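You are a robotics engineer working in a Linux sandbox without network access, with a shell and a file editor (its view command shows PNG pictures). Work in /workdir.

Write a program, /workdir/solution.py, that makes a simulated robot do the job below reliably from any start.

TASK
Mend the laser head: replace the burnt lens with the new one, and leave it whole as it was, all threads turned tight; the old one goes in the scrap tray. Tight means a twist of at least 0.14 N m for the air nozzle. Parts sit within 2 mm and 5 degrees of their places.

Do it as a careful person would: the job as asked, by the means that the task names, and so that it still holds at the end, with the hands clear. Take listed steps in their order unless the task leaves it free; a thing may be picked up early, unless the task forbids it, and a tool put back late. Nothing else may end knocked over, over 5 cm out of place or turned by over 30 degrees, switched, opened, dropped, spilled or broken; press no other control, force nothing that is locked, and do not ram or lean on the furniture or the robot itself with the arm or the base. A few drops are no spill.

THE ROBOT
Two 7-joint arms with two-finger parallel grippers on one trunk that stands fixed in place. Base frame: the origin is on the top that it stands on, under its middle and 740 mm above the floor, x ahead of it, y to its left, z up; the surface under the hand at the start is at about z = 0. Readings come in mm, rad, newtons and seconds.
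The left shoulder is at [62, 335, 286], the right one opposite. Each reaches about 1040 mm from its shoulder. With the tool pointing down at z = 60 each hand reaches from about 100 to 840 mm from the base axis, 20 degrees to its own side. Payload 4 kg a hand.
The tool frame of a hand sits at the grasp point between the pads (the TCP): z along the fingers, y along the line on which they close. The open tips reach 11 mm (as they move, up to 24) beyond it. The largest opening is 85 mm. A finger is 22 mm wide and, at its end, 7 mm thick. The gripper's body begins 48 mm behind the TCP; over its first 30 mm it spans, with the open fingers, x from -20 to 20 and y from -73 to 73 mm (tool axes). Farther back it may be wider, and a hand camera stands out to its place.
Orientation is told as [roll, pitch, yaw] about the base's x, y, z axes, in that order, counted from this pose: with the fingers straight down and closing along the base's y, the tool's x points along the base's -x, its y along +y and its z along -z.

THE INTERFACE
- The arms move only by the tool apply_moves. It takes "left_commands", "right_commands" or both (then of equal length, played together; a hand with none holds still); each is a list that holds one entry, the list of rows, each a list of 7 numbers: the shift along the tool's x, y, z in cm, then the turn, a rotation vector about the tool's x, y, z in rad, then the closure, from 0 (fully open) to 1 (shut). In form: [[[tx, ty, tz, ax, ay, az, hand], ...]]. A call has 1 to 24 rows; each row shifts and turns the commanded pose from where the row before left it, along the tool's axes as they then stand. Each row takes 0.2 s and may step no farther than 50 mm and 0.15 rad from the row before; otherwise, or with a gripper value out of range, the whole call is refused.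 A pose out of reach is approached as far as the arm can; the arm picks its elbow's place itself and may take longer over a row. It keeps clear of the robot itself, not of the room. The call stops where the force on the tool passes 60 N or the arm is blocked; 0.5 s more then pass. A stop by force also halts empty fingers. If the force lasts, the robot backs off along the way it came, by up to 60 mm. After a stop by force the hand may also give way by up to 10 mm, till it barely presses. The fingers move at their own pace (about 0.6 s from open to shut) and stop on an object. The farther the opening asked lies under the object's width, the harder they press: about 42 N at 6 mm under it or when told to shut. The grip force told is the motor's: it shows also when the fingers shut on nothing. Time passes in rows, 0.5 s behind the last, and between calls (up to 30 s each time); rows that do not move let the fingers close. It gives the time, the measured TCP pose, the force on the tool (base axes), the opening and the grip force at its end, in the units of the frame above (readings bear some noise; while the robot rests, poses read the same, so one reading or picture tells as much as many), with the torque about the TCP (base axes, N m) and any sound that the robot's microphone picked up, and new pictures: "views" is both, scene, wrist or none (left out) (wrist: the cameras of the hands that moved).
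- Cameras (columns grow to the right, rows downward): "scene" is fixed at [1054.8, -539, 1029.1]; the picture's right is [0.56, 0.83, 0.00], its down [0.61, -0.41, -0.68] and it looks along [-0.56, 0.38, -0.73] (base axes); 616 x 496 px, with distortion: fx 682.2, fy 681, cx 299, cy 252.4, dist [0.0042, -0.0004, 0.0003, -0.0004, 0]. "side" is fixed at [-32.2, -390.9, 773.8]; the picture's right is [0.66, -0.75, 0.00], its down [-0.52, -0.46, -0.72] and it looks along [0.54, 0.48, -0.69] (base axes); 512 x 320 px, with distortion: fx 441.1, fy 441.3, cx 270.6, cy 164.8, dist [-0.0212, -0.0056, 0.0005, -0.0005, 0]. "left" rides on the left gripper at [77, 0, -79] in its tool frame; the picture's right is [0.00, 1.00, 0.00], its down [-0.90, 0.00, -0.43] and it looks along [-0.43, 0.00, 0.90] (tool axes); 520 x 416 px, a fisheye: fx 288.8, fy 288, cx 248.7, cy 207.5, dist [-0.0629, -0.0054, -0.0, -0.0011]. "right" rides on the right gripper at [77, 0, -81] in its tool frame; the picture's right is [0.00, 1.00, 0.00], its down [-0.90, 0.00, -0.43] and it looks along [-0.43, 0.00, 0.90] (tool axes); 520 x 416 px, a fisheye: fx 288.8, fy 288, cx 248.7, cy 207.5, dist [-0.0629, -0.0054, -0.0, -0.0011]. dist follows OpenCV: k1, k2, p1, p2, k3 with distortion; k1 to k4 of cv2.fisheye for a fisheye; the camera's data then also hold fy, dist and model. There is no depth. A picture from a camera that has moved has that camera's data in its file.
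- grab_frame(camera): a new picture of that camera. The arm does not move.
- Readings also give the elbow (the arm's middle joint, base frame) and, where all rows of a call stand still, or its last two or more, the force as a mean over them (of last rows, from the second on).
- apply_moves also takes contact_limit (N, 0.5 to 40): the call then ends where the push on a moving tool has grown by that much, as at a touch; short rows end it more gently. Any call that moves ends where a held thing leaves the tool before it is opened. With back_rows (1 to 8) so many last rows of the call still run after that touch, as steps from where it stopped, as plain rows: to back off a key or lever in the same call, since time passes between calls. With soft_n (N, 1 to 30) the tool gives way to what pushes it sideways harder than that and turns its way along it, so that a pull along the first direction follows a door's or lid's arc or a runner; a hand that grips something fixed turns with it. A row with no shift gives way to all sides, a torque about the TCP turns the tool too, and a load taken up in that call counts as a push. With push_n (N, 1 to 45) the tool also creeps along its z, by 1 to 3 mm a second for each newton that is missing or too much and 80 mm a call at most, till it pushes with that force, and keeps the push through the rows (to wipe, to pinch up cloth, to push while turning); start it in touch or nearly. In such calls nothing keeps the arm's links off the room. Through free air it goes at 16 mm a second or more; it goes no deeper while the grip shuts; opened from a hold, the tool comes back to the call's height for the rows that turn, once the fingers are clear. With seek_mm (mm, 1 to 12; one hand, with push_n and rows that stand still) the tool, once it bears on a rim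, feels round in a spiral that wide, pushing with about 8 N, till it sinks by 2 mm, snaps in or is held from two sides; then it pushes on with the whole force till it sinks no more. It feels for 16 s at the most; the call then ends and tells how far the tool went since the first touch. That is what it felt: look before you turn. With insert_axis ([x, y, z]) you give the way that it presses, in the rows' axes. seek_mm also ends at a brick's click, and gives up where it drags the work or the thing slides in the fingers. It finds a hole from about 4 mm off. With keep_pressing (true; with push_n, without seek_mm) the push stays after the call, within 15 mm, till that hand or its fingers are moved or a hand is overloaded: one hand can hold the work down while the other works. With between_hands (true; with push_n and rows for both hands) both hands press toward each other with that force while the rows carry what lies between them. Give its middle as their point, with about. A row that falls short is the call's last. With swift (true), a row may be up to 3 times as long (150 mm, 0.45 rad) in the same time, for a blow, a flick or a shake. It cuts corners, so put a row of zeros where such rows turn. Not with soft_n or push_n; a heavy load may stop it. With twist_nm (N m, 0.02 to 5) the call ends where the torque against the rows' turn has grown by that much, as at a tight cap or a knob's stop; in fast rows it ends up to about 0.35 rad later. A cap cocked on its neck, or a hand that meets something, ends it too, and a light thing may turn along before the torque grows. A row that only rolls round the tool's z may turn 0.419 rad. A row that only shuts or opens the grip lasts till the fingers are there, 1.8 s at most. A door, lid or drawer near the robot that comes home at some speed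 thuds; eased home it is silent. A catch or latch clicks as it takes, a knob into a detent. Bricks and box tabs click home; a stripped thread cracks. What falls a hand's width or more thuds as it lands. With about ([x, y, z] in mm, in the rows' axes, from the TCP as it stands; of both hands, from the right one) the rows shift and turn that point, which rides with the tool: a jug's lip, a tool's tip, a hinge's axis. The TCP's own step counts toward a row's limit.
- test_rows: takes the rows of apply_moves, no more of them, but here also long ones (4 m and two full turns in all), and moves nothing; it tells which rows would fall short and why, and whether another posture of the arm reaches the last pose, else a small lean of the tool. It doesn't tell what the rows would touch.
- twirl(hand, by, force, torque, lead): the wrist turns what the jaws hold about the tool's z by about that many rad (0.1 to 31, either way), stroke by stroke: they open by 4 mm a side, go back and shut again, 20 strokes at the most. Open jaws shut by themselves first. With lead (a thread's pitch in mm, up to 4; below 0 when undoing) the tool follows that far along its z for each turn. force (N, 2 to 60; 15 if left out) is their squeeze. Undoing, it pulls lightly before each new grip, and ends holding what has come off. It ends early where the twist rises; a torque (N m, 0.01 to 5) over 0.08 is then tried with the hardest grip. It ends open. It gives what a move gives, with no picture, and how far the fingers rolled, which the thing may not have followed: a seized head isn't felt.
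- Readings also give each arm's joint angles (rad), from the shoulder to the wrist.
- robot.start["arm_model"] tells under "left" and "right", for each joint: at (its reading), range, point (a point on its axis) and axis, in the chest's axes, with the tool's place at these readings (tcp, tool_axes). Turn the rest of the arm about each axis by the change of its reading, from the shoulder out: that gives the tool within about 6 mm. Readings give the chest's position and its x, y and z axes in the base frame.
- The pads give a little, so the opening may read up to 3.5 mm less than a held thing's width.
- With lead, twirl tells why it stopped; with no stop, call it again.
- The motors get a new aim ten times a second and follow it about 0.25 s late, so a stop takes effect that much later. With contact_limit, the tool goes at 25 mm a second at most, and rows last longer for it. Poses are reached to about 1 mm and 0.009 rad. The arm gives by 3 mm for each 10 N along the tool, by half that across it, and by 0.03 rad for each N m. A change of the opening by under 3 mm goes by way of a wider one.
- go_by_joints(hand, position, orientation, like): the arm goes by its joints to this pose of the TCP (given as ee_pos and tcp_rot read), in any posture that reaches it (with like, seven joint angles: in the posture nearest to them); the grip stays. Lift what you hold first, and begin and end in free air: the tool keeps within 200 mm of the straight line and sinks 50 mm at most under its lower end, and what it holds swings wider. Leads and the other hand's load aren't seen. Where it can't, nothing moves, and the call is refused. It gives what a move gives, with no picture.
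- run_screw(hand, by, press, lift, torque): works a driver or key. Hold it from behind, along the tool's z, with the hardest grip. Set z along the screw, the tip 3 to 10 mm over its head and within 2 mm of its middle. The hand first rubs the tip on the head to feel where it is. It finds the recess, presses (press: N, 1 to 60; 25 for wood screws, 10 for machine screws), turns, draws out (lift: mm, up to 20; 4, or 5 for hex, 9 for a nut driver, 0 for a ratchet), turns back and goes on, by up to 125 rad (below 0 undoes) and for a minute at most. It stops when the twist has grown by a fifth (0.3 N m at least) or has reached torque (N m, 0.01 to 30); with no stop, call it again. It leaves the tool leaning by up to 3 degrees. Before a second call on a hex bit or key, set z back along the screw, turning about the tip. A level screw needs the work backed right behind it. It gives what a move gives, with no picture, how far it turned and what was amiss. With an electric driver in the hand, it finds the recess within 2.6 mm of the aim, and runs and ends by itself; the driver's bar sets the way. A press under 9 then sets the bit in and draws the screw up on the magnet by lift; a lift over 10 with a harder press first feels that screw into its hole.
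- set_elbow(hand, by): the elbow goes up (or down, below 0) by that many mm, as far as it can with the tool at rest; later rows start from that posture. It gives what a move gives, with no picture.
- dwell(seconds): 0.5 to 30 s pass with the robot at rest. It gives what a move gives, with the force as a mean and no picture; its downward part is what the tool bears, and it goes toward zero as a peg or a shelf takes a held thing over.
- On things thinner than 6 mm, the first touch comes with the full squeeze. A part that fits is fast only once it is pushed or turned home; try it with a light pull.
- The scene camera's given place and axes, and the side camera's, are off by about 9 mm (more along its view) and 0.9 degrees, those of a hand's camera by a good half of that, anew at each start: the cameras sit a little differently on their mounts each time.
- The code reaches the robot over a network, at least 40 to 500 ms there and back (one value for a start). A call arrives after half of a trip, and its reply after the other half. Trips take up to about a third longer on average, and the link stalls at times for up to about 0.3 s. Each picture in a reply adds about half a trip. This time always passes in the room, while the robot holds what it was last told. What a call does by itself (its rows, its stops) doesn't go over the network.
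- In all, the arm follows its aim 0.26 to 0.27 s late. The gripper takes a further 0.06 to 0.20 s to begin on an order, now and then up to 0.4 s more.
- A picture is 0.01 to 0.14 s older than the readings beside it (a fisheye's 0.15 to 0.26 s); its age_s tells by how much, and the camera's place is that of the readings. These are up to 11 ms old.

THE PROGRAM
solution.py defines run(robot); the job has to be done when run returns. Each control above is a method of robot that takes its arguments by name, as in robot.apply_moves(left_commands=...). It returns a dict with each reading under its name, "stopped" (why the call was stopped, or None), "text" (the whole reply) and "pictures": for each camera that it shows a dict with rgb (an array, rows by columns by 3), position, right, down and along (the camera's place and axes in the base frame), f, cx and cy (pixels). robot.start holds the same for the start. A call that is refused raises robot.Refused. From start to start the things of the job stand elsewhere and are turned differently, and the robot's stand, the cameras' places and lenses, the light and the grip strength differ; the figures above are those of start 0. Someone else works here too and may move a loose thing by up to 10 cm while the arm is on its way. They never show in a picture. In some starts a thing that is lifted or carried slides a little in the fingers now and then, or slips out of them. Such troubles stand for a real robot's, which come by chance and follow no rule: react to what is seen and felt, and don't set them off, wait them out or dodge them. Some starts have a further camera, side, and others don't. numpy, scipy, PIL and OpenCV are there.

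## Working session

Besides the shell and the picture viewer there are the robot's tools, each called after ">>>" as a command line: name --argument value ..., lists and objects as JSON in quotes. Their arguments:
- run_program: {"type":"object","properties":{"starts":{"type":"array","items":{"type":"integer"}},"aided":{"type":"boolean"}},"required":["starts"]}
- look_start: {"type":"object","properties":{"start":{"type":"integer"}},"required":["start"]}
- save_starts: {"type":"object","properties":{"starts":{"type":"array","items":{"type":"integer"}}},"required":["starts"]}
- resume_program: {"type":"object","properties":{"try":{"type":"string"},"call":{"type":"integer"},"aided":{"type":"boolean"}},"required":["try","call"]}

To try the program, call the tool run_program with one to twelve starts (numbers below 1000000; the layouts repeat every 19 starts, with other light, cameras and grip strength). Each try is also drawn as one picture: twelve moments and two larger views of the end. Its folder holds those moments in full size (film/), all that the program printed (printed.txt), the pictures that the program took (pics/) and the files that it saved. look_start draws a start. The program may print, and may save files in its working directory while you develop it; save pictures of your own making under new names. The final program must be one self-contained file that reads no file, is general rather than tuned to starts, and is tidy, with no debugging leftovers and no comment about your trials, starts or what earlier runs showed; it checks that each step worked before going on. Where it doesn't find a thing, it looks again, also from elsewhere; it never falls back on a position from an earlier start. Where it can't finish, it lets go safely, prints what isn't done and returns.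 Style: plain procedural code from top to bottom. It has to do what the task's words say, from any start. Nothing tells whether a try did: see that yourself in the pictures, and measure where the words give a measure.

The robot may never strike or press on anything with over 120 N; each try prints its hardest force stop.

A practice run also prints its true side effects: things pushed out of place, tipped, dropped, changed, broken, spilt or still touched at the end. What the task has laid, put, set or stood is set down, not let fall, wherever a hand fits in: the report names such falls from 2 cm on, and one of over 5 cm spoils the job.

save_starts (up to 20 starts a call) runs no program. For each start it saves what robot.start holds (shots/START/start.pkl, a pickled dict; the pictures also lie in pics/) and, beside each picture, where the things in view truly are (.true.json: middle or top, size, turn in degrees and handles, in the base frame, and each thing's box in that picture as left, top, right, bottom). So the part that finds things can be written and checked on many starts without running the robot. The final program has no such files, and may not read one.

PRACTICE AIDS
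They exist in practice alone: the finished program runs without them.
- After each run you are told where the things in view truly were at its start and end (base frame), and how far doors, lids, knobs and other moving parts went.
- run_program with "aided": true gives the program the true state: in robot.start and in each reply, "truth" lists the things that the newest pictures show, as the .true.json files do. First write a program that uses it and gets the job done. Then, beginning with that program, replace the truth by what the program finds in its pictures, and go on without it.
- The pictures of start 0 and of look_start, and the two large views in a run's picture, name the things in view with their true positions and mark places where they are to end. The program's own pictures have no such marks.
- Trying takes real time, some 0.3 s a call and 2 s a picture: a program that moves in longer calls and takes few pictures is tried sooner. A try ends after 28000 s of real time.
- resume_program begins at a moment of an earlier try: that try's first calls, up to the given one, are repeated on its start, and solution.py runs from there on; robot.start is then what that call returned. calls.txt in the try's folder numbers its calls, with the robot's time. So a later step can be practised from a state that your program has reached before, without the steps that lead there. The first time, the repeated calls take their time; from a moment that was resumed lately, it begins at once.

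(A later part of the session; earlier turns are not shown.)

>>> run_program --starts '[113,114,115,116,117,118,119,120,121,122,123,124]'

```text
start 113: the program ran to its end; ended at 456 s after 558 calls; force stops 0; side effects: none; picture: runs/054_start113/film.png
truly, at the start (base frame, mm): new lens middle [37.0, -113.0, 9.0], turned 157.0 degrees; air nozzle middle [237.0, 28.0, 102.0], turned -96.0 degrees; head scrap top [127.0, -168.0, 4.0], turned -77.0 degrees; leaflet middle [517.0, -71.0, 133.0], turned -98.0 degrees; scrap tray middle [127.0, -168.0, 11.0], turned -77.0 degrees
truly, at the end (base frame, mm): new lens middle [237.0, 28.0, 79.0], turned 156.0 degrees; spacer ring middle [237.0, 28.0, 91.0], turned -86.0 degrees; air ring middle [352.0, 202.0, 15.0], turned 180.0 degrees; air nozzle middle [208.0, 141.0, 37.0], turned -78.0 degrees; burnt lens middle [123.0, -168.0, 13.0], turned 123.0 degrees; head scrap top [127.0, -168.0, 4.0], turned -77.0 degrees; leaflet middle [517.0, -71.0, 133.0], turned -98.0 degrees
 106 SOUND ['heard: thud']
 106 STOP stopped in row 6 (right hand): the held thing left the tool; the commanded pose is now the measured one
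 106 SLIPPED air ring [325.  104.1 118. ] 21.200
 106 MISHAP take the air ring off
 112 ON HEAD air ring None 0.000 0.000
 116 ON HEAD spacer [236.53  28.78 103.     0.     0.  ] 5.489 0.970
 252 OVERTURNED air ring
 273 ON HEAD spacer [237.28  27.69 103.     0.     0.  ] 5.758 0.972
 293 SLIPPED air ring [351.5 206.1  59.2] 18.900
 293 MISHAP fit the air ring
 355 STRAIGHTEN [1.511, 1.098, 1.066, 1.171, -0.927, 1.351, 1.031]
A try to see where the parts are failed: a place is out of reach.
 421 STRAIGHTEN [1.426, 0.939, 0.855, 1.075, -0.668, 1.388, 0.885]
A try to see where the parts are failed: a place is out of reach.
 487 STRAIGHTEN [1.426, 0.939, 0.855, 1.075, -0.668, 1.388, 0.885]
A try to see where the parts are failed: a place is out of reach.
 553 STRAIGHTEN [1.426, 0.939, 0.855, 1.075, -0.668, 1.388, 0.885]
A try to see where the parts are failed: a place is out of reach.
Not done: see where the parts are; fit the air nozzle; turn the air nozzle tight.
 558 end t 456.200 real 602

start 114: the program ran to its end; ended at 470 s after 349 calls; force stops 0; side effects: none; picture: runs/054_start114/film.png
truly, at the start (base frame, mm): new lens middle [492.0, 23.0, 9.0], turned 71.0 degrees; air nozzle middle [322.0, -13.0, 102.0], turned -6.0 degrees; head scrap top [592.0, -66.0, 4.0], turned -6.0 degrees; leaflet middle [335.0, 197.0, 133.0], turned -2.0 degrees
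truly, at the end (base frame, mm): new lens middle [321.0, -13.0, 79.0], turned 70.0 degrees; air nozzle middle [322.0, -13.0, 102.0], turned -122.0 degrees; burnt lens middle [592.0, -66.0, 13.0], turned -77.0 degrees; head scrap top [592.0, -66.0, 4.0], turned -6.0 degrees; leaflet middle [335.0, 197.0, 133.0], turned -2.0 degrees; scrap tray middle [592.0, -66.0, 11.0], turned -6.0 degrees
The laser head is mended.
 349 end t 470.100 real 551

start 115: the program ran to its end; ended at 495 s after 309 calls; force stops 0; side effects: none; picture: runs/054_start115/film.png
truly, at the start (base frame, mm): new lens middle [341.0, 183.0, 9.0], turned 138.0 degrees; air nozzle middle [237.0, 228.0, 102.0], turned -96.0 degrees; head scrap top [183.0, -42.0, 4.0], turned -96.0 degrees; leaflet middle [521.0, 139.0, 133.0], turned -97.0 degrees
truly, at the end (base frame, mm): new lens middle [237.0, 228.0, 79.0], turned 139.0 degrees; air nozzle middle [237.0, 228.0, 102.0], turned -31.0 degrees; burnt lens middle [185.0, -44.0, 13.0], turned -157.0 degrees; head scrap top [183.0, -42.0, 4.0], turned -96.0 degrees; leaflet middle [521.0, 139.0, 133.0], turned -97.0 degrees; scrap tray middle [183.0, -42.0, 11.0], turned -96.0 degrees
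The laser head is mended.
 309 end t 494.700 real 531

start 116: the program ran to its end; ended at 495 s after 325 calls; force stops 0; side effects: none; picture: runs/054_start116/film.png
truly, at the start (base frame, mm): new lens middle [211.0, 145.0, 9.0], turned 141.0 degrees; air nozzle middle [337.0, 178.0, 102.0], turned -96.0 degrees; head scrap top [283.0, -92.0, 4.0], turned -96.0 degrees; leaflet middle [559.0, 246.0, 133.0], turned -112.0 degrees; scrap tray middle [283.0, -92.0, 11.0], turned -96.0 degrees
truly, at the end (base frame, mm): new lens middle [336.0, 178.0, 79.0], turned 90.0 degrees; air nozzle middle [337.0, 178.0, 102.0], turned -70.0 degrees; burnt lens middle [283.0, -93.0, 13.0], turned 125.0 degrees; head scrap top [283.0, -92.0, 4.0], turned -96.0 degrees; leaflet middle [559.0, 246.0, 133.0], turned -112.0 degrees; scrap tray middle [283.0, -92.0, 11.0], turned -96.0 degrees
The laser head is mended.
 325 end t 494.500 real 572

start 117: the program ran to its end; ended at 533 s after 314 calls; force stops 0; side effects: none; picture: runs/054_start117/film.png
truly, at the start (base frame, mm): new lens middle [350.0, 171.0, 9.0], turned 30.0 degrees; air nozzle middle [287.0, 178.0, 102.0], turned -96.0 degrees; head scrap top [233.0, -92.0, 4.0], turned -96.0 degrees; leaflet middle [499.0, 120.0, 133.0], turned -88.0 degrees; scrap tray middle [233.0, -92.0, 11.0], turned -96.0 degrees
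truly, at the end (base frame, mm): new lens middle [287.0, 178.0, 79.0], turned 30.0 degrees; air nozzle middle [287.0, 178.0, 102.0], turned -52.0 degrees; burnt lens middle [233.0, -93.0, 13.0], turned -56.0 degrees; head scrap top [233.0, -92.0, 4.0], turned -96.0 degrees; leaflet middle [499.0, 120.0, 133.0], turned -88.0 degrees; scrap tray middle [233.0, -92.0, 11.0], turned -96.0 degrees
  84 SLID air nozzle [ 8.85 -0.15 -0.02] -0.090 11.848 [ -1.54   0.17 -25.9 ] [-0.04  0.   -1.  ]
The laser head is mended.
 314 end t 533.200 real 539

start 118: the program ran to its end; ended at 463 s after 335 calls; force stops 0; side effects: none; picture: runs/054_start118/film.png
truly, at the start (base frame, mm): new lens middle [487.0, 46.0, 9.0], turned 150.0 degrees; air nozzle middle [322.0, -13.0, 102.0], turned -6.0 degrees; head scrap top [592.0, -67.0, 4.0], turned -6.0 degrees; leaflet middle [469.0, 222.0, 133.0], turned 1.0 degrees; scrap tray middle [592.0, -67.0, 11.0], turned -6.0 degrees
truly, at the end (base frame, mm): new lens middle [322.0, -13.0, 79.0], turned 149.0 degrees; air nozzle middle [322.0, -13.0, 102.0], turned -70.0 degrees; burnt lens middle [593.0, -65.0, 13.0], turned 34.0 degrees; head scrap top [592.0, -67.0, 4.0], turned -6.0 degrees; leaflet middle [469.0, 222.0, 133.0], turned 1.0 degrees; scrap tray middle [592.0, -67.0, 11.0], turned -6.0 degrees
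The laser head is mended.
 335 end t 463.100 real 570

start 119: the program ran to its end; ended at 456 s after 306 calls; force stops 0; side effects: none; picture: runs/054_start119/film.png
truly, at the start (base frame, mm): new lens middle [163.0, 64.0, 9.0], turned 35.0 degrees; air nozzle middle [237.0, 128.0, 102.0], turned -96.0 degrees; head scrap top [183.0, -142.0, 4.0], turned -96.0 degrees; leaflet middle [503.0, 14.0, 133.0], turned -104.0 degrees; scrap tray middle [183.0, -142.0, 11.0], turned -96.0 degrees
truly, at the end (base frame, mm): new lens middle [237.0, 128.0, 79.0], turned 36.0 degrees; air nozzle middle [237.0, 128.0, 102.0], turned -52.0 degrees; burnt lens middle [182.0, -142.0, 13.0], turned 128.0 degrees; head scrap top [183.0, -142.0, 4.0], turned -96.0 degrees; leaflet middle [503.0, 14.0, 133.0], turned -104.0 degrees; scrap tray middle [183.0, -142.0, 11.0], turned -96.0 degrees
The laser head is mended.
 306 end t 456.200 real 538

start 120: the program ran to its end; ended at 639 s after 748 calls; force stops 0; side effects: none; picture: runs/054_start120/film.png
truly, at the start (base frame, mm): new lens middle [217.0, 138.0, 9.0], turned 120.0 degrees; air nozzle middle [237.0, 28.0, 102.0], turned -96.0 degrees; head scrap top [131.0, -173.0, 4.0], turned -57.0 degrees; leaflet middle [498.0, 23.0, 133.0], turned -90.0 degrees
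truly, at the end (base frame, mm): new lens middle [237.0, 28.0, 79.0], turned 120.0 degrees; spacer ring middle [237.0, 29.0, 91.0], turned -96.0 degrees; air ring middle [237.0, 29.0, 103.0], turned -96.0 degrees; air nozzle middle [126.0, 532.0, 21.0], turned 118.0 degrees; burnt lens middle [131.0, -175.0, 13.0], turned -176.0 degrees; head scrap top [131.0, -173.0, 4.0], turned -57.0 degrees
  83 STOP stopped in row 18 (right hand): the held thing left the tool; the commanded pose is now the measured one
  83 SLIPPED air nozzle [286.6 131.5 120.2] 32.800
  83 MISHAP take the air nozzle off
  89 ON HEAD air nozzle [233.1   17.34 160.     0.     0.  ] 7.292 0.805
  93 ON HEAD air ring [237.54  29.22 115.     0.     0.  ] 5.656 0.943
 319 GRASP FAILED air nozzle [-0.25  0.61 29.52] 70.900
 361 GRASP FAILED air nozzle [-0.7  -0.9  31.92] 70.900
 425 GRASP FAILED air nozzle [-1.15  1.28 23.92] 70.900
 479 GRASP FAILED air nozzle [-0.11 -2.   31.44] 70.900
 545 STRAIGHTEN [1.251, 1.134, 0.197, 0.684, -0.674, 1.162, 1.304]
A try to fit the air nozzle failed: a place is out of reach.
 611 STRAIGHTEN [1.251, 1.119, 0.199, 0.654, -0.663, 1.201, 1.278]
A try to see where the parts are failed: a place is out of reach.
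 677 STRAIGHTEN [1.251, 1.119, 0.199, 0.654, -0.663, 1.201, 1.278]
A try to see where the parts are failed: a place is out of reach.
 743 STRAIGHTEN [1.251, 1.119, 0.199, 0.654, -0.663, 1.201, 1.278]
A try to see where the parts are failed: a place is out of reach.
Not done: see where the parts are; fit the air nozzle; turn the air nozzle tight.
 748 end t 639.200 real 881

start 121: the program ran to its end; ended at 486 s after 331 calls; force stops 0; side effects: none; picture: runs/054_start121/film.png
truly, at the start (base frame, mm): new lens middle [381.0, 208.0, 9.0], turned 123.0 degrees; air nozzle middle [287.0, 228.0, 102.0], turned -96.0 degrees; head scrap top [253.0, -19.0, 4.0], turned -36.0 degrees; scrap tray middle [253.0, -19.0, 11.0], turned -36.0 degrees; leaflet middle [546.0, 248.0, 133.0], turned -96.0 degrees
truly, at the end (base frame, mm): new lens middle [287.0, 229.0, 79.0], turned 123.0 degrees; air nozzle middle [287.0, 228.0, 102.0], turned -96.0 degrees; burnt lens middle [259.0, -22.0, 13.0], turned -178.0 degrees; head scrap top [253.0, -19.0, 4.0], turned -36.0 degrees; leaflet middle [546.0, 248.0, 133.0], turned -96.0 degrees; scrap tray middle [253.0, -19.0, 11.0], turned -36.0 degrees
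The laser head is mended.
 331 end t 486.000 real 583

start 122: the program ran to its end; ended at 787 s after 489 calls; force stops 0; side effects: none; picture: runs/054_start122/film.png
truly, at the start (base frame, mm): new lens middle [90.0, -60.0, 9.0], turned 92.0 degrees; air nozzle middle [237.0, 128.0, 102.0], turned -96.0 degrees; head scrap top [127.0, 79.0, 4.0], turned 145.0 degrees; leaflet middle [485.0, 150.0, 133.0], turned -92.0 degrees; scrap tray middle [127.0, 79.0, 11.0], turned 145.0 degrees
truly, at the end (base frame, mm): new lens middle [237.0, 129.0, 79.0], turned 92.0 degrees; air nozzle middle [237.0, 128.0, 102.0], turned -89.0 degrees; burnt lens middle [128.0, 79.0, 13.0], turned -95.0 degrees; head scrap top [127.0, 79.0, 4.0], turned 145.0 degrees; scrap tray middle [127.0, 79.0, 11.0], turned 145.0 degrees; leaflet middle [485.0, 150.0, 133.0], turned -92.0 degrees
 232 STOP stopped in row 8 (right hand): the held thing left the tool; the commanded pose is now the measured one
 232 SLIPPED air ring [263.   70.7 151.7] 20.900
 232 MISHAP fit the air ring
 238 ON HEAD air ring [250.88 133.5  115.     0.     0.  ] 4.198 0.216
 242 ON HEAD spacer [236.67 128.51 103.     0.     0.  ] 5.810 0.969
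 265 OVERTURNED air ring
 285 ON HEAD spacer [236.5  128.72 103.     0.     0.  ] 5.637 0.996
 316 ON HEAD spacer [236.75 128.64 103.     0.     0.  ] 5.679 0.998
 347 ON HEAD spacer [236.94 128.83 103.     0.     0.  ] 5.789 0.989
 378 ON HEAD spacer [236.28 128.6  103.     0.     0.  ] 5.610 0.994
The laser head is mended.
 489 end t 787.000 real 777

start 123: the program ran to its end; ended at 517 s after 320 calls; force stops 0; side effects: none; picture: runs/054_start123/film.png
truly, at the start (base frame, mm): new lens middle [303.0, -55.0, 9.0], turned -162.0 degrees; air nozzle middle [237.0, 128.0, 102.0], turned -96.0 degrees; head scrap top [183.0, -142.0, 4.0], turned -96.0 degrees; leaflet middle [482.0, 98.0, 133.0], turned -85.0 degrees
truly, at the end (base frame, mm): new lens middle [236.0, 128.0, 79.0], turned -162.0 degrees; air nozzle middle [237.0, 128.0, 102.0], turned -149.0 degrees; burnt lens middle [181.0, -141.0, 13.0], turned 154.0 degrees; head scrap top [183.0, -142.0, 4.0], turned -96.0 degrees; leaflet middle [482.0, 98.0, 133.0], turned -85.0 degrees; scrap tray middle [183.0, -142.0, 11.0], turned -96.0 degrees
The laser head is mended.
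 320 end t 517.000 real 584

start 124: the program ran to its end; ended at 598 s after 360 calls; force stops 0; side effects: none; picture: runs/054_start124/film.png
truly, at the start (base frame, mm): new lens middle [223.0, 15.0, 13.0], turned -52.0 degrees; air nozzle middle [287.0, 178.0, 102.0], turned -96.0 degrees; head scrap top [233.0, -92.0, 4.0], turned -96.0 degrees; leaflet middle [509.0, 112.0, 133.0], turned -90.0 degrees; scrap tray middle [233.0, -92.0, 11.0], turned -96.0 degrees
truly, at the end (base frame, mm): new lens middle [288.0, 179.0, 79.0], turned -51.0 degrees; air nozzle middle [287.0, 178.0, 102.0], turned -46.0 degrees; burnt lens middle [234.0, -92.0, 13.0], turned -67.0 degrees; head scrap top [233.0, -92.0, 4.0], turned -96.0 degrees; leaflet middle [509.0, 112.0, 133.0], turned -90.0 degrees; scrap tray middle [233.0, -92.0, 11.0], turned -96.0 degrees
 141 SOUND ['heard: thud']
 141 STOP stopped in row 11 (right hand): the held thing left the tool; the commanded pose is now the measured one
 141 SLIPPED burnt lens [280.2 -32.2 170. ] 20.900
 141 MISHAP put the burnt lens in the scrap tray
 147 ON HEAD burnt lens None 0.000 0.000
The laser head is mended.
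 360 end t 598.000 real 658
```

```bash
cd /workdir && cut -c1-200 runs/054_start113/log.txt | sed -n '/^ *24[0-9] /,$p' | head -70; grep -v " test " runs/054_start113/trace.txt | sed -n '/^28[0-9] /,$p' | cut -c1-330 | head -60; grep " test " runs/054_start113/trace.txt | sed -n '/^29[0-9] /,$p' | head -8
```

```text
 243   is_at spacer [0.84 0.88 0.01] edge 8.249 colour 1.000
 243 == fit the air ring t 329.000 real 403
 244   pose [260.75 183.44 170.  ] yaw 3.142 tilt [ 0. -0.] cost 0.000 rank 0 room 73.000
 247   see air ring [328.25 186.49  17.     0.     0.  ] edge 5.232 match 0.964
 247   tray [ 135.59 -156.52] [ 99.07 125.68] 11.689 11464.000
 248   pose [328.25 186.49  33.5 ] yaw 3.142 tilt [ 0. -0.] cost 0.001 rank 0 room 36.000
 252   two views [330.17 183.98  11.37   0.     0.  ] 6.090 match 1.000 rim -0.168
 252 OVERTURNED air ring
 253   pose [333.29 175.42  28.46] yaw 1.920 tilt [0.47 0.17] cost 431.009 rank 0 room 20.000
 259   grip air ring 29.600 21.800 hold [ 5.62  0.   29.59] 2.646 [0.3, 0.5, -0.2]
 261   pose [356.   180.54  25.63] yaw -1.571 tilt [ 1. -0.] cost 129.849 rank 0 room 32.000
 265   set down -0.366 2.100
 267 == see where the parts are t 366.000 real 437
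 270   pose [224.7 -40.3 209. ] yaw -1.745 tilt [ 0. -0.] cost 0.086 rank 0 room 87.000
 273 ON HEAD spacer [237.28  27.69 103.     0.     0.  ] 5.758 0.972
 274   pose [237.28  27.69 117.5 ] yaw -1.745 tilt [ 0. -0.] cost 0.001 rank 0 room 70.837
 278   two views [237.39  27.56  98.52   0.     0.  ] 7.564 match 0.998 rim 0.491
 278 == fit the air ring t 377.900 real 448
 279   pose [344.13 131.45 170.  ] yaw -1.745 tilt [ 0. -0.] cost 0.001 rank 0 room 48.000
 282   see air ring [353.95 204.26  17.     0.     0.  ] edge 4.989 match 0.539
 282   fallen [351.35 210.47  15.    -1.57   0.01] 3.791
 286   pose [351.32 205.97  34.  ] yaw -1.571 tilt [ 0. -0.] cost 144.877 rank 3 room 57.689
 292   grip air ring 29.900 22.000 hold [ 4.07  0.   18.8 ] 1.571 [-0.5, 0.4, -0.2]
 293 SLIPPED air ring [351.5 206.1  59.2] 18.900
 293 MISHAP fit the air ring
 293 == see where the parts are t 396.200 real 464
 355 STRAIGHTEN [1.511, 1.098, 1.066, 1.171, -0.927, 1.351, 1.031]
 359 == see where the parts are t 412.900 real 509
 421 STRAIGHTEN [1.426, 0.939, 0.855, 1.075, -0.668, 1.388, 0.885]
 425 == see where the parts are t 427.000 real 541
 487 STRAIGHTEN [1.426, 0.939, 0.855, 1.075, -0.668, 1.388, 0.885]
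 491 == see where the parts are t 441.300 real 571
 553 STRAIGHTEN [1.426, 0.939, 0.855, 1.075, -0.668, 1.388, 0.885]
 558 end t 456.200 real 602
280 apply 6  t 381.3 p [344.1, 132.8, 168.5] r [-0.002, -0.007, -1.744] F [0.5, 1.1, -0.8] Tz 0.01 w 48.3 j7 0.99 el 539.1  J [1.6, 0.9, 1.2, 1.4, -0.8, 1.4, 1.0]
281 dwell  {'seconds': 0.5} t 382.4 p [343.8, 132.7, 168.9] r [0.0, -0.005, -1.744] F [0.5, 0.1, 0.9] Tz 0.0 w 48.3 j7 0.99 el 535.3  J [1.6, 0.9, 1.2, 1.4, -0.8, 1.4, 1.0]
282 pic {}
287 apply 1  t 387.2 p [343.8, 132.7, 168.8] r [0.0, -0.005, -1.744] F [-0.2, -0.1, 0.0] Tz -0.02 w 48.3 j7 0.99 el 535.3  J [1.6, 0.9, 1.2, 1.4, -0.8, 1.4, 1.0]
288 apply 6  t 389.2 p [351.4, 204.6, 71.5] r [0.004, 0.003, -1.569] F [-0.4, -1.3, -0.2] Tz 0.02 w 48.3 j7 1.051 el 467.1  J [1.5, 1.1, 1.1, 1.2, -0.9, 1.3, 1.1]
289 apply 1  t 390.0 p [351.3, 206.0, 71.4] r [0.002, 0.004, -1.572] F [0.5, -0.1, 0.3] Tz -0.02 w 48.3 j7 1.042 el 467.1  J [1.5, 1.1, 1.0, 1.2, -0.9, 1.3, 1.0]
290 apply 8 {'contact_limit': 6.0} t 392.2 p [351.7, 206.7, 34.0] r [0.002, 0.004, -1.572] F [-0.2, -0.6, -0.4] Tz -0.02 w 48.3 j7 1.063 el 444.0  J [1.5, 1.2, 1.0, 1.2, -1.0, 1.3, 1.1]
291 apply 1  t 393.2 p [351.2, 206.3, 33.6] r [-0.003, 0.0, -1.573] F [0.6, 0.3, 0.9] Tz 0.0 w 48.3 j7 1.061 el 444.4  J [1.5, 1.2, 1.0, 1.2, -1.0, 1.3, 1.1]
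292 apply 1  t 395.0 p [351.1, 206.4, 33.8] r [-0.003, 0.0, -1.573] F [-0.5, 0.4, -0.2] Tz 0.0 w 29.9 j7 1.061 el 444.4  J [1.5, 1.2, 1.0, 1.2, -1.0, 1.3, 1.1]
293 apply 3  t 396.2 p [351.5, 206.1, 59.2] r [-0.003, 0.0, -1.573] F [0.9, -0.5, -0.3] Tz -0.04 w 18.9 j7 1.045 el 458.4  J [1.5, 1.1, 1.0, 1.2, -0.9, 1.3, 1.0]
294 apply 1  t 397.9 p [351.5, 206.2, 59.1] r [-0.003, 0.0, -1.573] F [0.8, -0.2, 0.2] Tz 0.02 w 47.9 j7 1.045 el 458.4  J [1.5, 1.1, 1.0, 1.2, -0.9, 1.3, 1.0]
295 apply 3  t 399.1 p [350.7, 206.5, 88.8] r [-0.002, 0.0, -1.573] F [-0.8, 0.4, -0.1] Tz 0.05 w 47.9 j7 1.031 el 471.7  J [1.5, 1.1, 1.1, 1.2, -0.9, 1.4, 1.0]
356 apply 6  t 410.3 p [351.5, 206.7, 159.5] r [-0.002, 0.0, -1.573] F [-0.3, -0.8, -0.3] Tz 0.0 w 47.9 j7 0.885 el 532.9  J [1.4, 0.9, 0.9, 1.1, -0.7, 1.4, 0.9]
357 apply 4  t 411.1 p [351.4, 206.7, 159.0] r [-0.003, 0.0, -1.573] F [0.0, -0.2, 0.1] Tz 0.0 w 47.9 j7 0.885 el 533.6  J [1.4, 0.9, 0.9, 1.1, -0.7, 1.4, 0.9]
358 apply 4  t 412.0 p [351.4, 206.7, 159.1] r [-0.003, 0.0, -1.573] F [0.3, -0.2, -0.9] Tz 0.0 w 47.9 j7 0.885 el 533.6  J [1.4, 0.9, 0.9, 1.1, -0.7, 1.4, 0.9]
359 set_e  {'hand': 'right', 'by': 150} t 412.9 p [351.4, 206.7, 159.1] r [-0.003, 0.0, -1.573] F [-0.8, 0.7, -0.4] Tz 0.0 w 47.9 j7 0.885 el 533.6  J [1.4, 0.9, 0.9, 1.1, -0.7, 1.4, 0.9]
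360 apply 1  t 413.7 p [351.4, 206.7, 159.1] r [-0.003, 0.0, -1.573] F [-0.1, -1.0, -0.4] Tz 0.02 w 47.9 j7 0.885 el 533.6  J [1.4, 0.9, 0.9, 1.1, -0.7, 1.4, 0.9]
361 apply 4  t 414.6 p [351.4, 206.7, 159.1] r [-0.003, 0.0, -1.573] F [0.2, -0.5, 0.6] Tz 0.0 w 47.9 j7 0.885 el 533.6  J [1.4, 0.9, 0.9, 1.1, -0.7, 1.4, 0.9]
422 apply 4  t 424.3 p [351.4, 206.7, 159.1] r [-0.003, 0.0, -1.573] F [-0.8, 1.0, 0.2] Tz 0.04 w 47.9 j7 0.885 el 533.6  J [1.4, 0.9, 0.9, 1.1, -0.7, 1.4, 0.9]
423 apply 4  t 425.2 p [351.4, 206.7, 159.1] r [-0.003, 0.0, -1.573] F [0.4, 0.0, 0.2] Tz -0.01 w 47.9 j7 0.885 el 533.6  J [1.4, 0.9, 0.9, 1.1, -0.7, 1.4, 0.9]
424 apply 4  t 426.1 p [351.4, 206.7, 159.1] r [-0.003, 0.0, -1.573] F [-0.5, 0.0, 0.3] Tz -0.01 w 47.9 j7 0.885 el 533.6  J [1.4, 0.9, 0.9, 1.1, -0.7, 1.4, 0.9]
425 set_e  {'hand': 'right', 'by': 150} t 427.0 p [351.4, 206.7, 159.1] r [-0.003, 0.0, -1.573] F [-0.2, -0.9, -0.6] Tz 0.0 w 47.9 j7 0.885 el 533.6  J [1.4, 0.9, 0.9, 1.1, -0.7, 1.4, 0.9]
426 apply 1  t 427.8 p [351.4, 206.7, 159.1] r [-0.003, 0.0, -1.573] F [-0.5, -0.8, 0.3] Tz 0.01 w 47.9 j7 0.885 el 533.6  J [1.4, 0.9, 0.9, 1.1, -0.7, 1.4, 0.9]
427 apply 4  t 428.7 p [351.5, 206.7, 159.1] r [-0.003, 0.0, -1.573] F [0.5, -1.1, -0.2] Tz 0.0 w 47.9 j7 0.885 el 533.6  J [1.4, 0.9, 0.9, 1.1, -0.7, 1.4, 0.9]
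488 apply 4  t 438.7 p [351.4, 206.7, 159.1] r [-0.003, 0.0, -1.573] F [-0.6, 0.3, -0.6] Tz 0.0 w 47.9 j7 0.885 el 533.6  J [1.4, 0.9, 0.9, 1.1, -0.7, 1.4, 0.9]
489 apply 4  t 439.6 p [351.4, 206.7, 159.1] r [-0.003, 0.0, -1.573] F [-0.1, 0.0, 0.1] Tz -0.01 w 47.9 j7 0.885 el 533.6  J [1.4, 0.9, 0.9, 1.1, -0.7, 1.4, 0.9]
490 apply 4  t 440.4 p [351.4, 206.7, 159.1] r [-0.003, 0.0, -1.573] F [0.3, 0.0, 1.2] Tz 0.01 w 47.9 j7 0.885 el 533.6  J [1.4, 0.9, 0.9, 1.1, -0.7, 1.4, 0.9]
491 set_e  {'hand': 'right', 'by': 150} t 441.3 p [351.4, 206.7, 159.1] r [-0.003, 0.0, -1.573] F [-0.1, -0.3, 0.7] Tz -0.02 w 47.9 j7 0.885 el 533.6  J [1.4, 0.9, 0.9, 1.1, -0.7, 1.4, 0.9]
492 apply 1  t 442.1 p [351.4, 206.7, 159.1] r [-0.003, 0.0, -1.573] F [0.4, -0.1, 0.0] Tz 0.02 w 47.9 j7 0.885 el 533.6  J [1.4, 0.9, 0.9, 1.1, -0.7, 1.4, 0.9]
493 apply 4  t 443.0 p [351.4, 206.7, 159.1] r [-0.003, 0.0, -1.573] F [-0.2, -0.3, -0.2] Tz -0.02 w 47.9 j7 0.885 el 533.6  J [1.4, 0.9, 0.9, 1.1, -0.7, 1.4, 0.9]
554 apply 4  t 452.7 p [351.4, 206.7, 159.1] r [-0.003, 0.0, -1.573] F [0.1, -0.3, 0.0] Tz 0.01 w 47.9 j7 0.885 el 533.6  J [1.4, 0.9, 0.9, 1.1, -0.7, 1.4, 0.9]
555 apply 4  t 453.6 p [351.4, 206.7, 159.1] r [-0.003, 0.0, -1.573] F [-1.0, -0.5, -1.0] Tz 0.02 w 47.9 j7 0.885 el 533.6  J [1.4, 0.9, 0.9, 1.1, -0.7, 1.4, 0.9]
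556 apply 4  t 454.4 p [351.4, 206.7, 159.1] r [-0.003, 0.0, -1.573] F [-0.3, 0.9, -0.7] Tz 0.02 w 47.9 j7 0.885 el 533.6  J [1.4, 0.9, 0.9, 1.1, -0.7, 1.4, 0.9]
557 set_e  {'hand': 'right', 'by': 150} t 455.3 p [351.4, 206.7, 159.1] r [-0.003, 0.0, -1.573] F [0.1, 0.0, -0.1] Tz -0.01 w 47.9 j7 0.885 el 533.6  J [1.4, 0.9, 0.9, 1.1, -0.7, 1.4, 0.9]
558 apply 3  t 456.2 p [351.4, 206.7, 159.1] r [-0.003, 0.0, -1.573] F [0.1, -0.7, 0.1] Tz 0.0 w 47.9 j7 0.885 el 533.6  J [1.4, 0.9, 0.9, 1.1, -0.7, 1.4, 0.9]
296 test right hand would fall short: row 3, 4 (row 3: the arm would meet the other arm; short by 33.0 mm and 0.0 rad; another posture of the arm reaches the l
297 test right hand would fall short: row 3, 4 (row 3: the arm would meet the other arm; short by 33.0 mm and 0.0 rad; another posture of the arm reaches the l
298 test right hand would fall short: row 3, 4 (row 3: the arm would meet the other arm; short by 33.0 mm and 0.0 rad; another posture of the arm reaches the l
299 test right hand would fall short: row 3, 4 (row 3: the arm would meet the other arm; short by 33.0 mm and 0.0 rad; another posture of the arm reaches the l
300 test right hand would fall short: row 3, 4 (row 3: the arm would meet the other arm; short by 33.0 mm and 0.0 rad; another posture of the arm reaches the l
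301 test right hand would fall short: row 3, 4 (row 3: the arm would meet the other arm; short by 33.0 mm and 0.0 rad; another posture of the arm reaches the l
302 test right hand would fall short: row 3, 4 (row 3: the arm would meet the other arm; short by 33.0 mm and 0.0 rad; another posture of the arm reaches the l
303 test right hand would fall short: row 3, 4 (row 3: the arm would meet the other arm; short by 33.0 mm and 0.0 rad; another posture of the arm reaches the l
```

View /workdir/runs/054_start113/film.png

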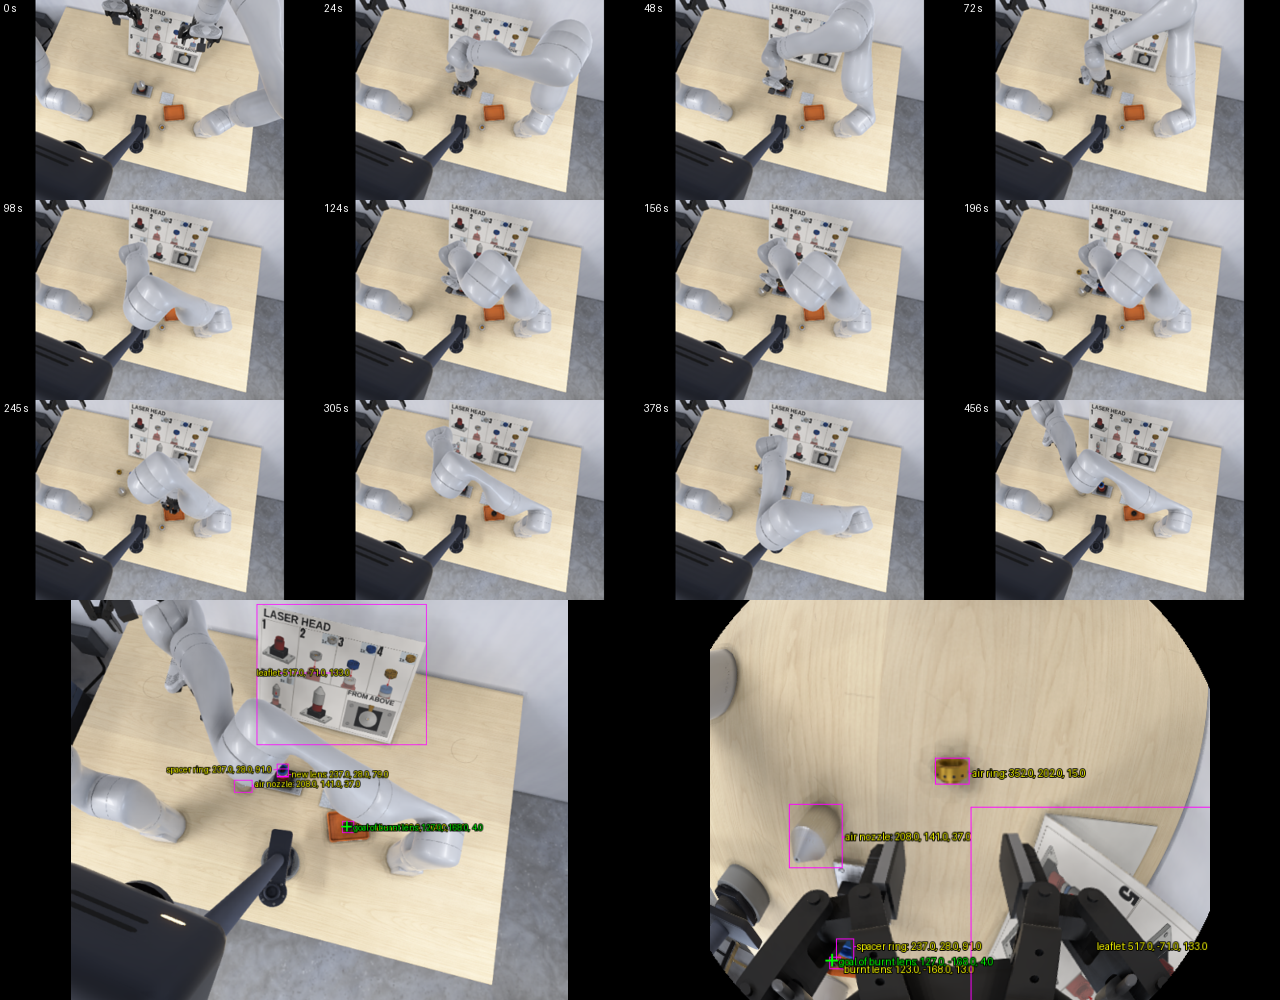

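```bash
cd /workdir && cut -c1-200 runs/054_start120/log.txt | sed -n '/^ *8[0-9] /,/== take the air ring/p' | head -50; cut -c1-200 runs/054_start120/log.txt | sed -n '/fit the air nozzle/,$p' | head -70; grep -v " test " runs/054_start120/trace.txt | sed -n '/^31[0-9] /,$p' | cut -c1-330 | head -30; grep left runs/054_start120/log.txt | head -3
```

```text
  81   hold air nozzle [  0.   0. -34.] shift [-0.55  0.38 -0.  ] lean -0.002 edge 12.294
  82   pose [287.76 132.29  40.  ] yaw -2.443 tilt [-0.  0.] cost 1.004 rank 0 room 25.915
  83 STOP stopped in row 18 (right hand): the held thing left the tool; the commanded pose is now the measured one
  83 SLIPPED air nozzle [286.6 131.5 120.2] 32.800
  83 MISHAP take the air nozzle off
  83 == see where the parts are t 141.300 real 181
  86   pose [183.74 -16.36 252.  ] yaw -2.443 tilt [ 0. -0.] cost 0.003 rank 0 room 74.397
  89 ON HEAD air nozzle [233.1   17.34 160.     0.     0.  ] 7.292 0.805
  89   is_at air ring [-0.41 -0.07  0.  ] edge 5.775 colour 1.000
  90   pose [183.74 -16.36 221.  ] yaw -2.443 tilt [ 0. -0.] cost 0.003 rank 0 room 74.397
  93 ON HEAD air ring [237.54  29.22 115.     0.     0.  ] 5.656 0.943
  94   pose [237.54  29.22 129.5 ] yaw -2.443 tilt [ 0. -0.] cost 0.003 rank 0 room 70.500
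  98   two views [237.56  29.05 110.85   0.     0.  ] 7.080 match 0.999 rim 0.524
  99   pose [233.08  86.28 170.  ] yaw -2.443 tilt [ 0. -0.] cost 0.000 rank 0 room 36.000
 102   see air nozzle [239.18  93.13  74.     0.     0.  ] edge 8.426 match 0.657
 102   fallen [289.96  65.11  21.     0.15   1.56] 1.886
 103   pose [170.38  87.   280.  ] yaw -2.443 tilt [ 0. -0.] cost 0.001 rank 0 room 93.017
 106   see air nozzle [223.27 141.35  74.     0.     0.  ] edge 7.353 match 1.000
 106   fallen [252.93 -92.99  21.     0.05   1.57] 2.255
 107   pose [202.38  15.   280.  ] yaw -2.443 tilt [ 0. -0.] cost 0.001 rank 0 room 101.688
 110   see air nozzle [221.93 132.1   74.     0.     0.  ] edge 7.251 match 1.000
 110   fallen [253.99 -98.22  21.     0.21   1.56] 2.167
 111   pose [254.38 139.   280.  ] yaw -2.443 tilt [ 0. -0.] cost 0.001 rank 0 room 80.000
 114   see air nozzle [233.46 138.85  74.     0.     0.  ] edge 7.307 match 0.969
 114   fallen [ 403.42 -154.8    21.      1.56   -0.16] 2.892
 115   pose [ 306.28 -135.76  152.7 ] yaw -2.967 tilt [ 0.03 -0.2 ] cost 8.266 rank 0 room 25.298
 118   see air nozzle [ 393.57 -146.35   74.      0.      0.  ] edge 6.651 match 0.497
 118   fallen [ 404.1  -146.41   21.      1.57   -0.06] 2.158
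 119   pose [127.06   7.84 280.  ] yaw -2.967 tilt [ 0. -0.] cost 0.002 rank 0 room 27.828
 122   see air nozzle [211.93 124.31  74.     0.     0.  ] edge 7.981 match 1.000
 122   fallen [267.48 -13.57  21.     0.3    1.54] 2.400
 123   pose [191.06 -24.16 280.  ] yaw -2.967 tilt [ 0. -0.] cost 0.000 rank 0 room 95.575
 126   see air nozzle [227.6  116.65  74.     0.     0.  ] edge 8.028 match 1.000
 126   fallen [195.11  -6.28  21.    -0.14  -1.56] 2.210
 130   pose [228.41 241.88 260.51] yaw -2.618 tilt [ 0.1  -0.17] cost 8.175 rank 3 room 30.927
 133   see air nozzle [127.18 504.71  74.     0.     0.  ] edge 8.005 match 0.760
 133   fallen [ 87.87 528.16  21.     0.76  -1.38] 3.901
 135   pose [210.72 389.36  32.95] yaw -1.047 tilt [0.87 0.5 ] cost 40.786 rank 1 room 20.591
 139   see air nozzle [152.87 457.39  74.     0.     0.  ] edge 7.563 match 0.735
 139   fallen [ 89.36 528.26  21.     0.92  -1.28] 3.185
 139 == take the air ring off t 224.700 real 300
 296 == fit the air nozzle t 432.300 real 512
 297   pose [226.84 421.83  76.67] yaw -0.873 tilt [0.57 0.48] cost 37.063 rank 0 room 14.422
 301   see air nozzle [142.21 521.2   74.     0.     0.  ] edge 7.850 match 0.718
 301   fallen [ 90.21 521.99  21.     1.07  -1.15] 3.622
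 313   pose [115.15 545.09  24.68] yaw -1.047 tilt [0.87 0.5 ] cost 350.320 rank 11 room 20.000
 319 GRASP FAILED air nozzle [-0.25  0.61 29.52] 70.900
 321   pose [224.76 419.13  76.67] yaw -0.873 tilt [0.57 0.48] cost 33.116 rank 0 room 16.971
 324   see air nozzle [139.4  518.46  74.     0.     0.  ] edge 7.234 match 0.761
 324   fallen [ 90.73 522.95  21.     0.87  -1.31] 3.496
 355   pose [119.1  541.7   24.68] yaw -1.047 tilt [0.87 0.5 ] cost 437.244 rank 30 room 20.000
 361 GRASP FAILED air nozzle [-0.7  -0.9  31.92] 70.900
 363   pose [229.01 415.35  76.67] yaw -0.873 tilt [0.57 0.48] cost 36.054 rank 0 room 14.030
 366   see air nozzle [139.89 513.15  74.     0.     0.  ] edge 7.727 match 0.719
 366   fallen [ 91.64 517.4   21.     1.06  -1.16] 3.813
 417   pose [116.75 540.32  24.68] yaw -1.047 tilt [0.87 0.5 ] cost 510.797 rank 50 room 20.000
 425 GRASP FAILED air nozzle [-1.15  1.28 23.92] 70.900
 427   pose [226.37 414.34  76.67] yaw -0.873 tilt [0.57 0.48] cost 36.053 rank 0 room 14.030
 430   see air nozzle [158.87 493.98  74.     0.     0.  ] edge 7.138 match 0.988
 430   fallen [ 93.5  511.88  21.     0.84  -1.33] 4.057
 468   pose [122.21 530.1   28.46] yaw 1.920 tilt [0.47 0.17] cost 480.034 rank 37 room -6.552
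 479 GRASP FAILED air nozzle [-0.11 -2.   31.44] 70.900
 481   pose [216.62 422.22 115.63] yaw -0.873 tilt [0.38 0.32] cost 37.292 rank 0 room 28.399
 485   see air nozzle [139.88 525.41  74.     0.     0.  ] edge 7.909 match 0.746
 485   fallen [ 93.63 514.38  21.     0.75  -1.38] 3.754
 545 STRAIGHTEN [1.251, 1.134, 0.197, 0.684, -0.674, 1.162, 1.304]
 549 == see where the parts are t 583.200 real 699
 611 STRAIGHTEN [1.251, 1.119, 0.199, 0.654, -0.663, 1.201, 1.278]
 615 == see where the parts are t 601.400 real 758
 677 STRAIGHTEN [1.251, 1.119, 0.199, 0.654, -0.663, 1.201, 1.278]
 681 == see where the parts are t 619.900 real 817
 743 STRAIGHTEN [1.251, 1.119, 0.199, 0.654, -0.663, 1.201, 1.278]
 748 end t 639.200 real 881
314 apply 1  t 448.6 p [225.6, 423.2, 76.9] r [-0.004, 0.754, -0.869] F [0.4, -0.7, 0.3] Tz -0.02 w 70.9 j7 1.665 el 451.5  J [1.1, 1.2, 0.0, 0.9, -0.9, 1.0, 1.7]
315 apply 8  t 451.0 p [116.5, 543.8, 119.5] r [-0.001, 1.0, -1.052] F [0.0, 0.0, 0.3] Tz -0.02 w 70.9 j7 1.618 el 430.4  J [1.2, 1.2, -0.1, 0.8, -1.1, 0.6, 1.6]
316 apply 1  t 451.9 p [114.7, 545.4, 120.0] r [0.0, 1.0, -1.051] F [-0.4, 0.6, 0.2] Tz 0.02 w 70.9 j7 1.613 el 429.5  J [1.2, 1.2, -0.1, 0.8, -1.1, 0.6, 1.6]
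317 apply 20 {'contact_limit': 6.0} t 455.9 p [115.2, 547.1, 54.0] r [0.01, 1.002, -1.04] F [-0.3, 0.0, 0.3] Tz -0.02 w 70.9 j7 1.74 el 381.7 stopped in row 17 (right hand): the force on the tool changed by as much as was asked; the commanded pose now lies on the row's line, as far along as the tool got J [1.2, 1.3, -0.2, 0.8, -
318 apply 6 {'contact_limit': 6.0} t 457.3 p [114.6, 546.5, 53.6] r [0.018, 1.005, -1.033] F [-0.1, 0.4, 1.2] Tz 0.0 w 70.9 j7 1.754 el 383.6 stopped in row 4 (right hand): the force on the tool changed by as much as was asked; the commanded pose now lies on the row's line, as far along as the tool got J [1.2, 1.3, -0.2, 0.8, -1
319 apply 1  t 458.2 p [114.9, 545.7, 54.2] r [0.012, 1.004, -1.037] F [0.4, 0.6, 0.1] Tz 0.0 w 70.9 j7 1.751 el 384.9  J [1.2, 1.3, -0.2, 0.8, -1.2, 0.6, 1.8]
320 apply 6  t 460.2 p [114.7, 546.1, 105.4] r [0.014, 1.003, -1.038] F [0.1, 0.4, -0.5] Tz -0.01 w 70.9 j7 1.653 el 420.3  J [1.2, 1.3, -0.1, 0.8, -1.1, 0.6, 1.7]
322 apply 7  t 462.9 p [225.8, 418.1, 77.2] r [-0.001, 0.747, -0.871] F [0.0, -0.9, -0.7] Tz 0.01 w 70.9 j7 1.674 el 453.7  J [1.1, 1.2, 0.0, 0.9, -0.9, 1.0, 1.7]
323 dwell  {'seconds': 0.5} t 464.1 p [225.8, 418.1, 77.3] r [0.0, 0.747, -0.871] F [0.4, 0.9, 0.2] Tz 0.0 w 70.9 j7 1.676 el 453.7  J [1.1, 1.2, 0.0, 0.9, -0.9, 1.0, 1.7]
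324 pic {}
356 apply 1  t 474.2 p [225.8, 418.1, 77.2] r [0.0, 0.747, -0.871] F [-0.9, 0.4, 1.2] Tz 0.01 w 70.9 j7 1.676 el 453.7  J [1.1, 1.2, 0.0, 0.9, -0.9, 1.0, 1.7]
357 apply 8  t 476.5 p [119.3, 543.2, 117.1] r [-0.01, 1.0, -1.056] F [-0.3, 0.8, 0.0] Tz -0.01 w 70.9 j7 1.618 el 425.7  J [1.2, 1.2, -0.1, 0.8, -1.1, 0.7, 1.6]
358 apply 1  t 477.4 p [118.9, 541.6, 117.6] r [0.005, 1.0, -1.044] F [-1.3, -0.1, -0.2] Tz 0.04 w 70.9 j7 1.639 el 430.4  J [1.2, 1.2, -0.1, 0.8, -1.1, 0.6, 1.6]
359 apply 19 {'contact_limit': 6.0} t 481.2 p [119.4, 542.6, 56.6] r [0.014, 1.002, -1.035] F [-0.7, 0.2, 0.8] Tz 0.0 w 70.9 j7 1.751 el 387.9 stopped in row 16 (right hand): the force on the tool changed by as much as was asked; the commanded pose now lies on the row's line, as far along as the tool got J [1.2, 1.3, -0.2, 0.8, 
360 apply 7 {'contact_limit': 6.0} t 482.6 p [118.6, 542.2, 56.3] r [0.012, 1.005, -1.035] F [0.2, 0.6, 1.0] Tz -0.01 w 70.9 j7 1.754 el 387.3 stopped in row 4 (right hand): the force on the tool changed by as much as was asked; the commanded pose now lies on the row's line, as far along as the tool got J [1.2, 1.3, -0.2, 0.8, -
361 apply 1  t 483.5 p [118.4, 540.8, 56.6] r [0.007, 1.003, -1.038] F [-0.1, 0.4, 0.2] Tz -0.02 w 70.9 j7 1.756 el 387.8  J [1.2, 1.3, -0.2, 0.8, -1.1, 0.6, 1.8]
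362 apply 5  t 485.2 p [118.1, 540.8, 108.3] r [0.007, 1.002, -1.038] F [-0.4, 0.5, 0.7] Tz -0.02 w 70.9 j7 1.656 el 423.0  J [1.2, 1.2, -0.2, 0.8, -1.1, 0.6, 1.7]
364 apply 7  t 487.8 p [227.8, 415.1, 77.9] r [-0.007, 0.751, -0.876] F [-0.3, 0.4, -0.7] Tz -0.02 w 70.9 j7 1.667 el 457.4  J [1.1, 1.2, -0.0, 0.9, -0.9, 0.9, 1.7]
365 dwell  {'seconds': 0.5} t 489.0 p [227.7, 415.3, 78.3] r [-0.007, 0.751, -0.876] F [0.2, -0.8, -0.7] Tz -0.02 w 70.9 j7 1.667 el 457.4  J [1.1, 1.2, -0.0, 0.9, -0.9, 0.9, 1.7]
366 pic {}
418 apply 1  t 504.8 p [227.7, 415.3, 78.2] r [-0.007, 0.751, -0.876] F [0.0, -0.5, 0.3] Tz -0.01 w 70.9 j7 1.667 el 457.4  J [1.1, 1.2, -0.0, 0.9, -0.9, 0.9, 1.7]
419 apply 8  t 507.1 p [118.2, 539.6, 116.0] r [-0.002, 0.995, -1.052] F [0.1, -1.1, 0.4] Tz 0.0 w 70.9 j7 1.623 el 428.7  J [1.2, 1.2, -0.2, 0.8, -1.1, 0.6, 1.6]
420 apply 1  t 508.0 p [117.3, 540.9, 115.9] r [0.01, 1.004, -1.04] F [0.3, -0.5, -0.2] Tz 0.06 w 70.9 j7 1.648 el 430.9  J [1.2, 1.2, -0.2, 0.9, -1.1, 0.6, 1.6]
421 apply 19 {'contact_limit': 6.0} t 511.9 p [115.0, 543.3, 54.2] r [0.03, 1.014, -1.019] F [-0.1, 0.4, -0.5] Tz -0.01 w 70.9 j7 1.792 el 385.4 stopped in row 16 (right hand): the force on the tool changed by as much as was asked; the commanded pose now lies on the row's line, as far along as the tool got J [1.2, 1.3, -0.2, 0.8
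422 apply 6 {'contact_limit': 6.0} t 513.4 p [114.8, 543.3, 48.6] r [0.033, 1.014, -1.016] F [-0.1, 0.5, 1.9] Tz 0.02 w 70.9 j7 1.801 el 379.3 stopped in row 4 (right hand): the force on the tool changed by as much as was asked; the commanded pose now lies on the row's line, as far along as the tool got J [1.2, 1.3, -0.2, 0.8, -
423 apply 5 {'contact_limit': 6.0} t 514.8 p [114.6, 543.4, 47.2] r [0.038, 1.014, -1.007] F [-0.5, 0.2, -0.2] Tz 0.0 w 70.9 j7 1.799 el 381.7 stopped in row 3 (right hand): the force on the tool changed by as much as was asked; the commanded pose now lies on the row's line, as far along as the tool got J [1.2, 1.4, -0.2, 0.8, -
424 apply 5 {'contact_limit': 6.0} t 516.2 p [114.8, 543.4, 47.2] r [0.032, 1.016, -1.016] F [-0.3, 0.7, 1.9] Tz 0.04 w 70.9 j7 1.799 el 380.8 stopped in row 4 (right hand): the force on the tool changed by as much as was asked; the commanded pose now lies on the row's line, as far along as the tool got J [1.2, 1.4, -0.3, 0.8, -
425 apply 1  t 517.1 p [115.6, 541.6, 48.6] r [0.026, 1.016, -1.021] F [-0.6, -0.4, 0.3] Tz 0.02 w 70.9 j7 1.805 el 380.9  J [1.2, 1.3, -0.3, 0.8, -1.1, 0.6, 1.8]
426 apply 5  t 518.9 p [114.0, 541.7, 99.3] r [0.028, 1.011, -1.023] F [0.1, 0.0, -0.2] Tz -0.03 w 70.9 j7 1.698 el 414.9  J [1.2, 1.3, -0.2, 0.9, -1.1, 0.6, 1.7]
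428 apply 7  t 521.5 p [227.3, 414.9, 77.4] r [-0.004, 0.751, -0.874] F [0.1, -0.5, 0.5] Tz 0.01 w 70.9 j7 1.665 el 458.4  J [1.1, 1.2, -0.0, 0.9, -0.8, 0.9, 1.7]
   1 left [366.2, 276.7, 450.1] [61.2, 335.3, 706.1] None
  83 STOP stopped in row 18 (right hand): the held thing left the tool; the commanded pose is now the measured one
```

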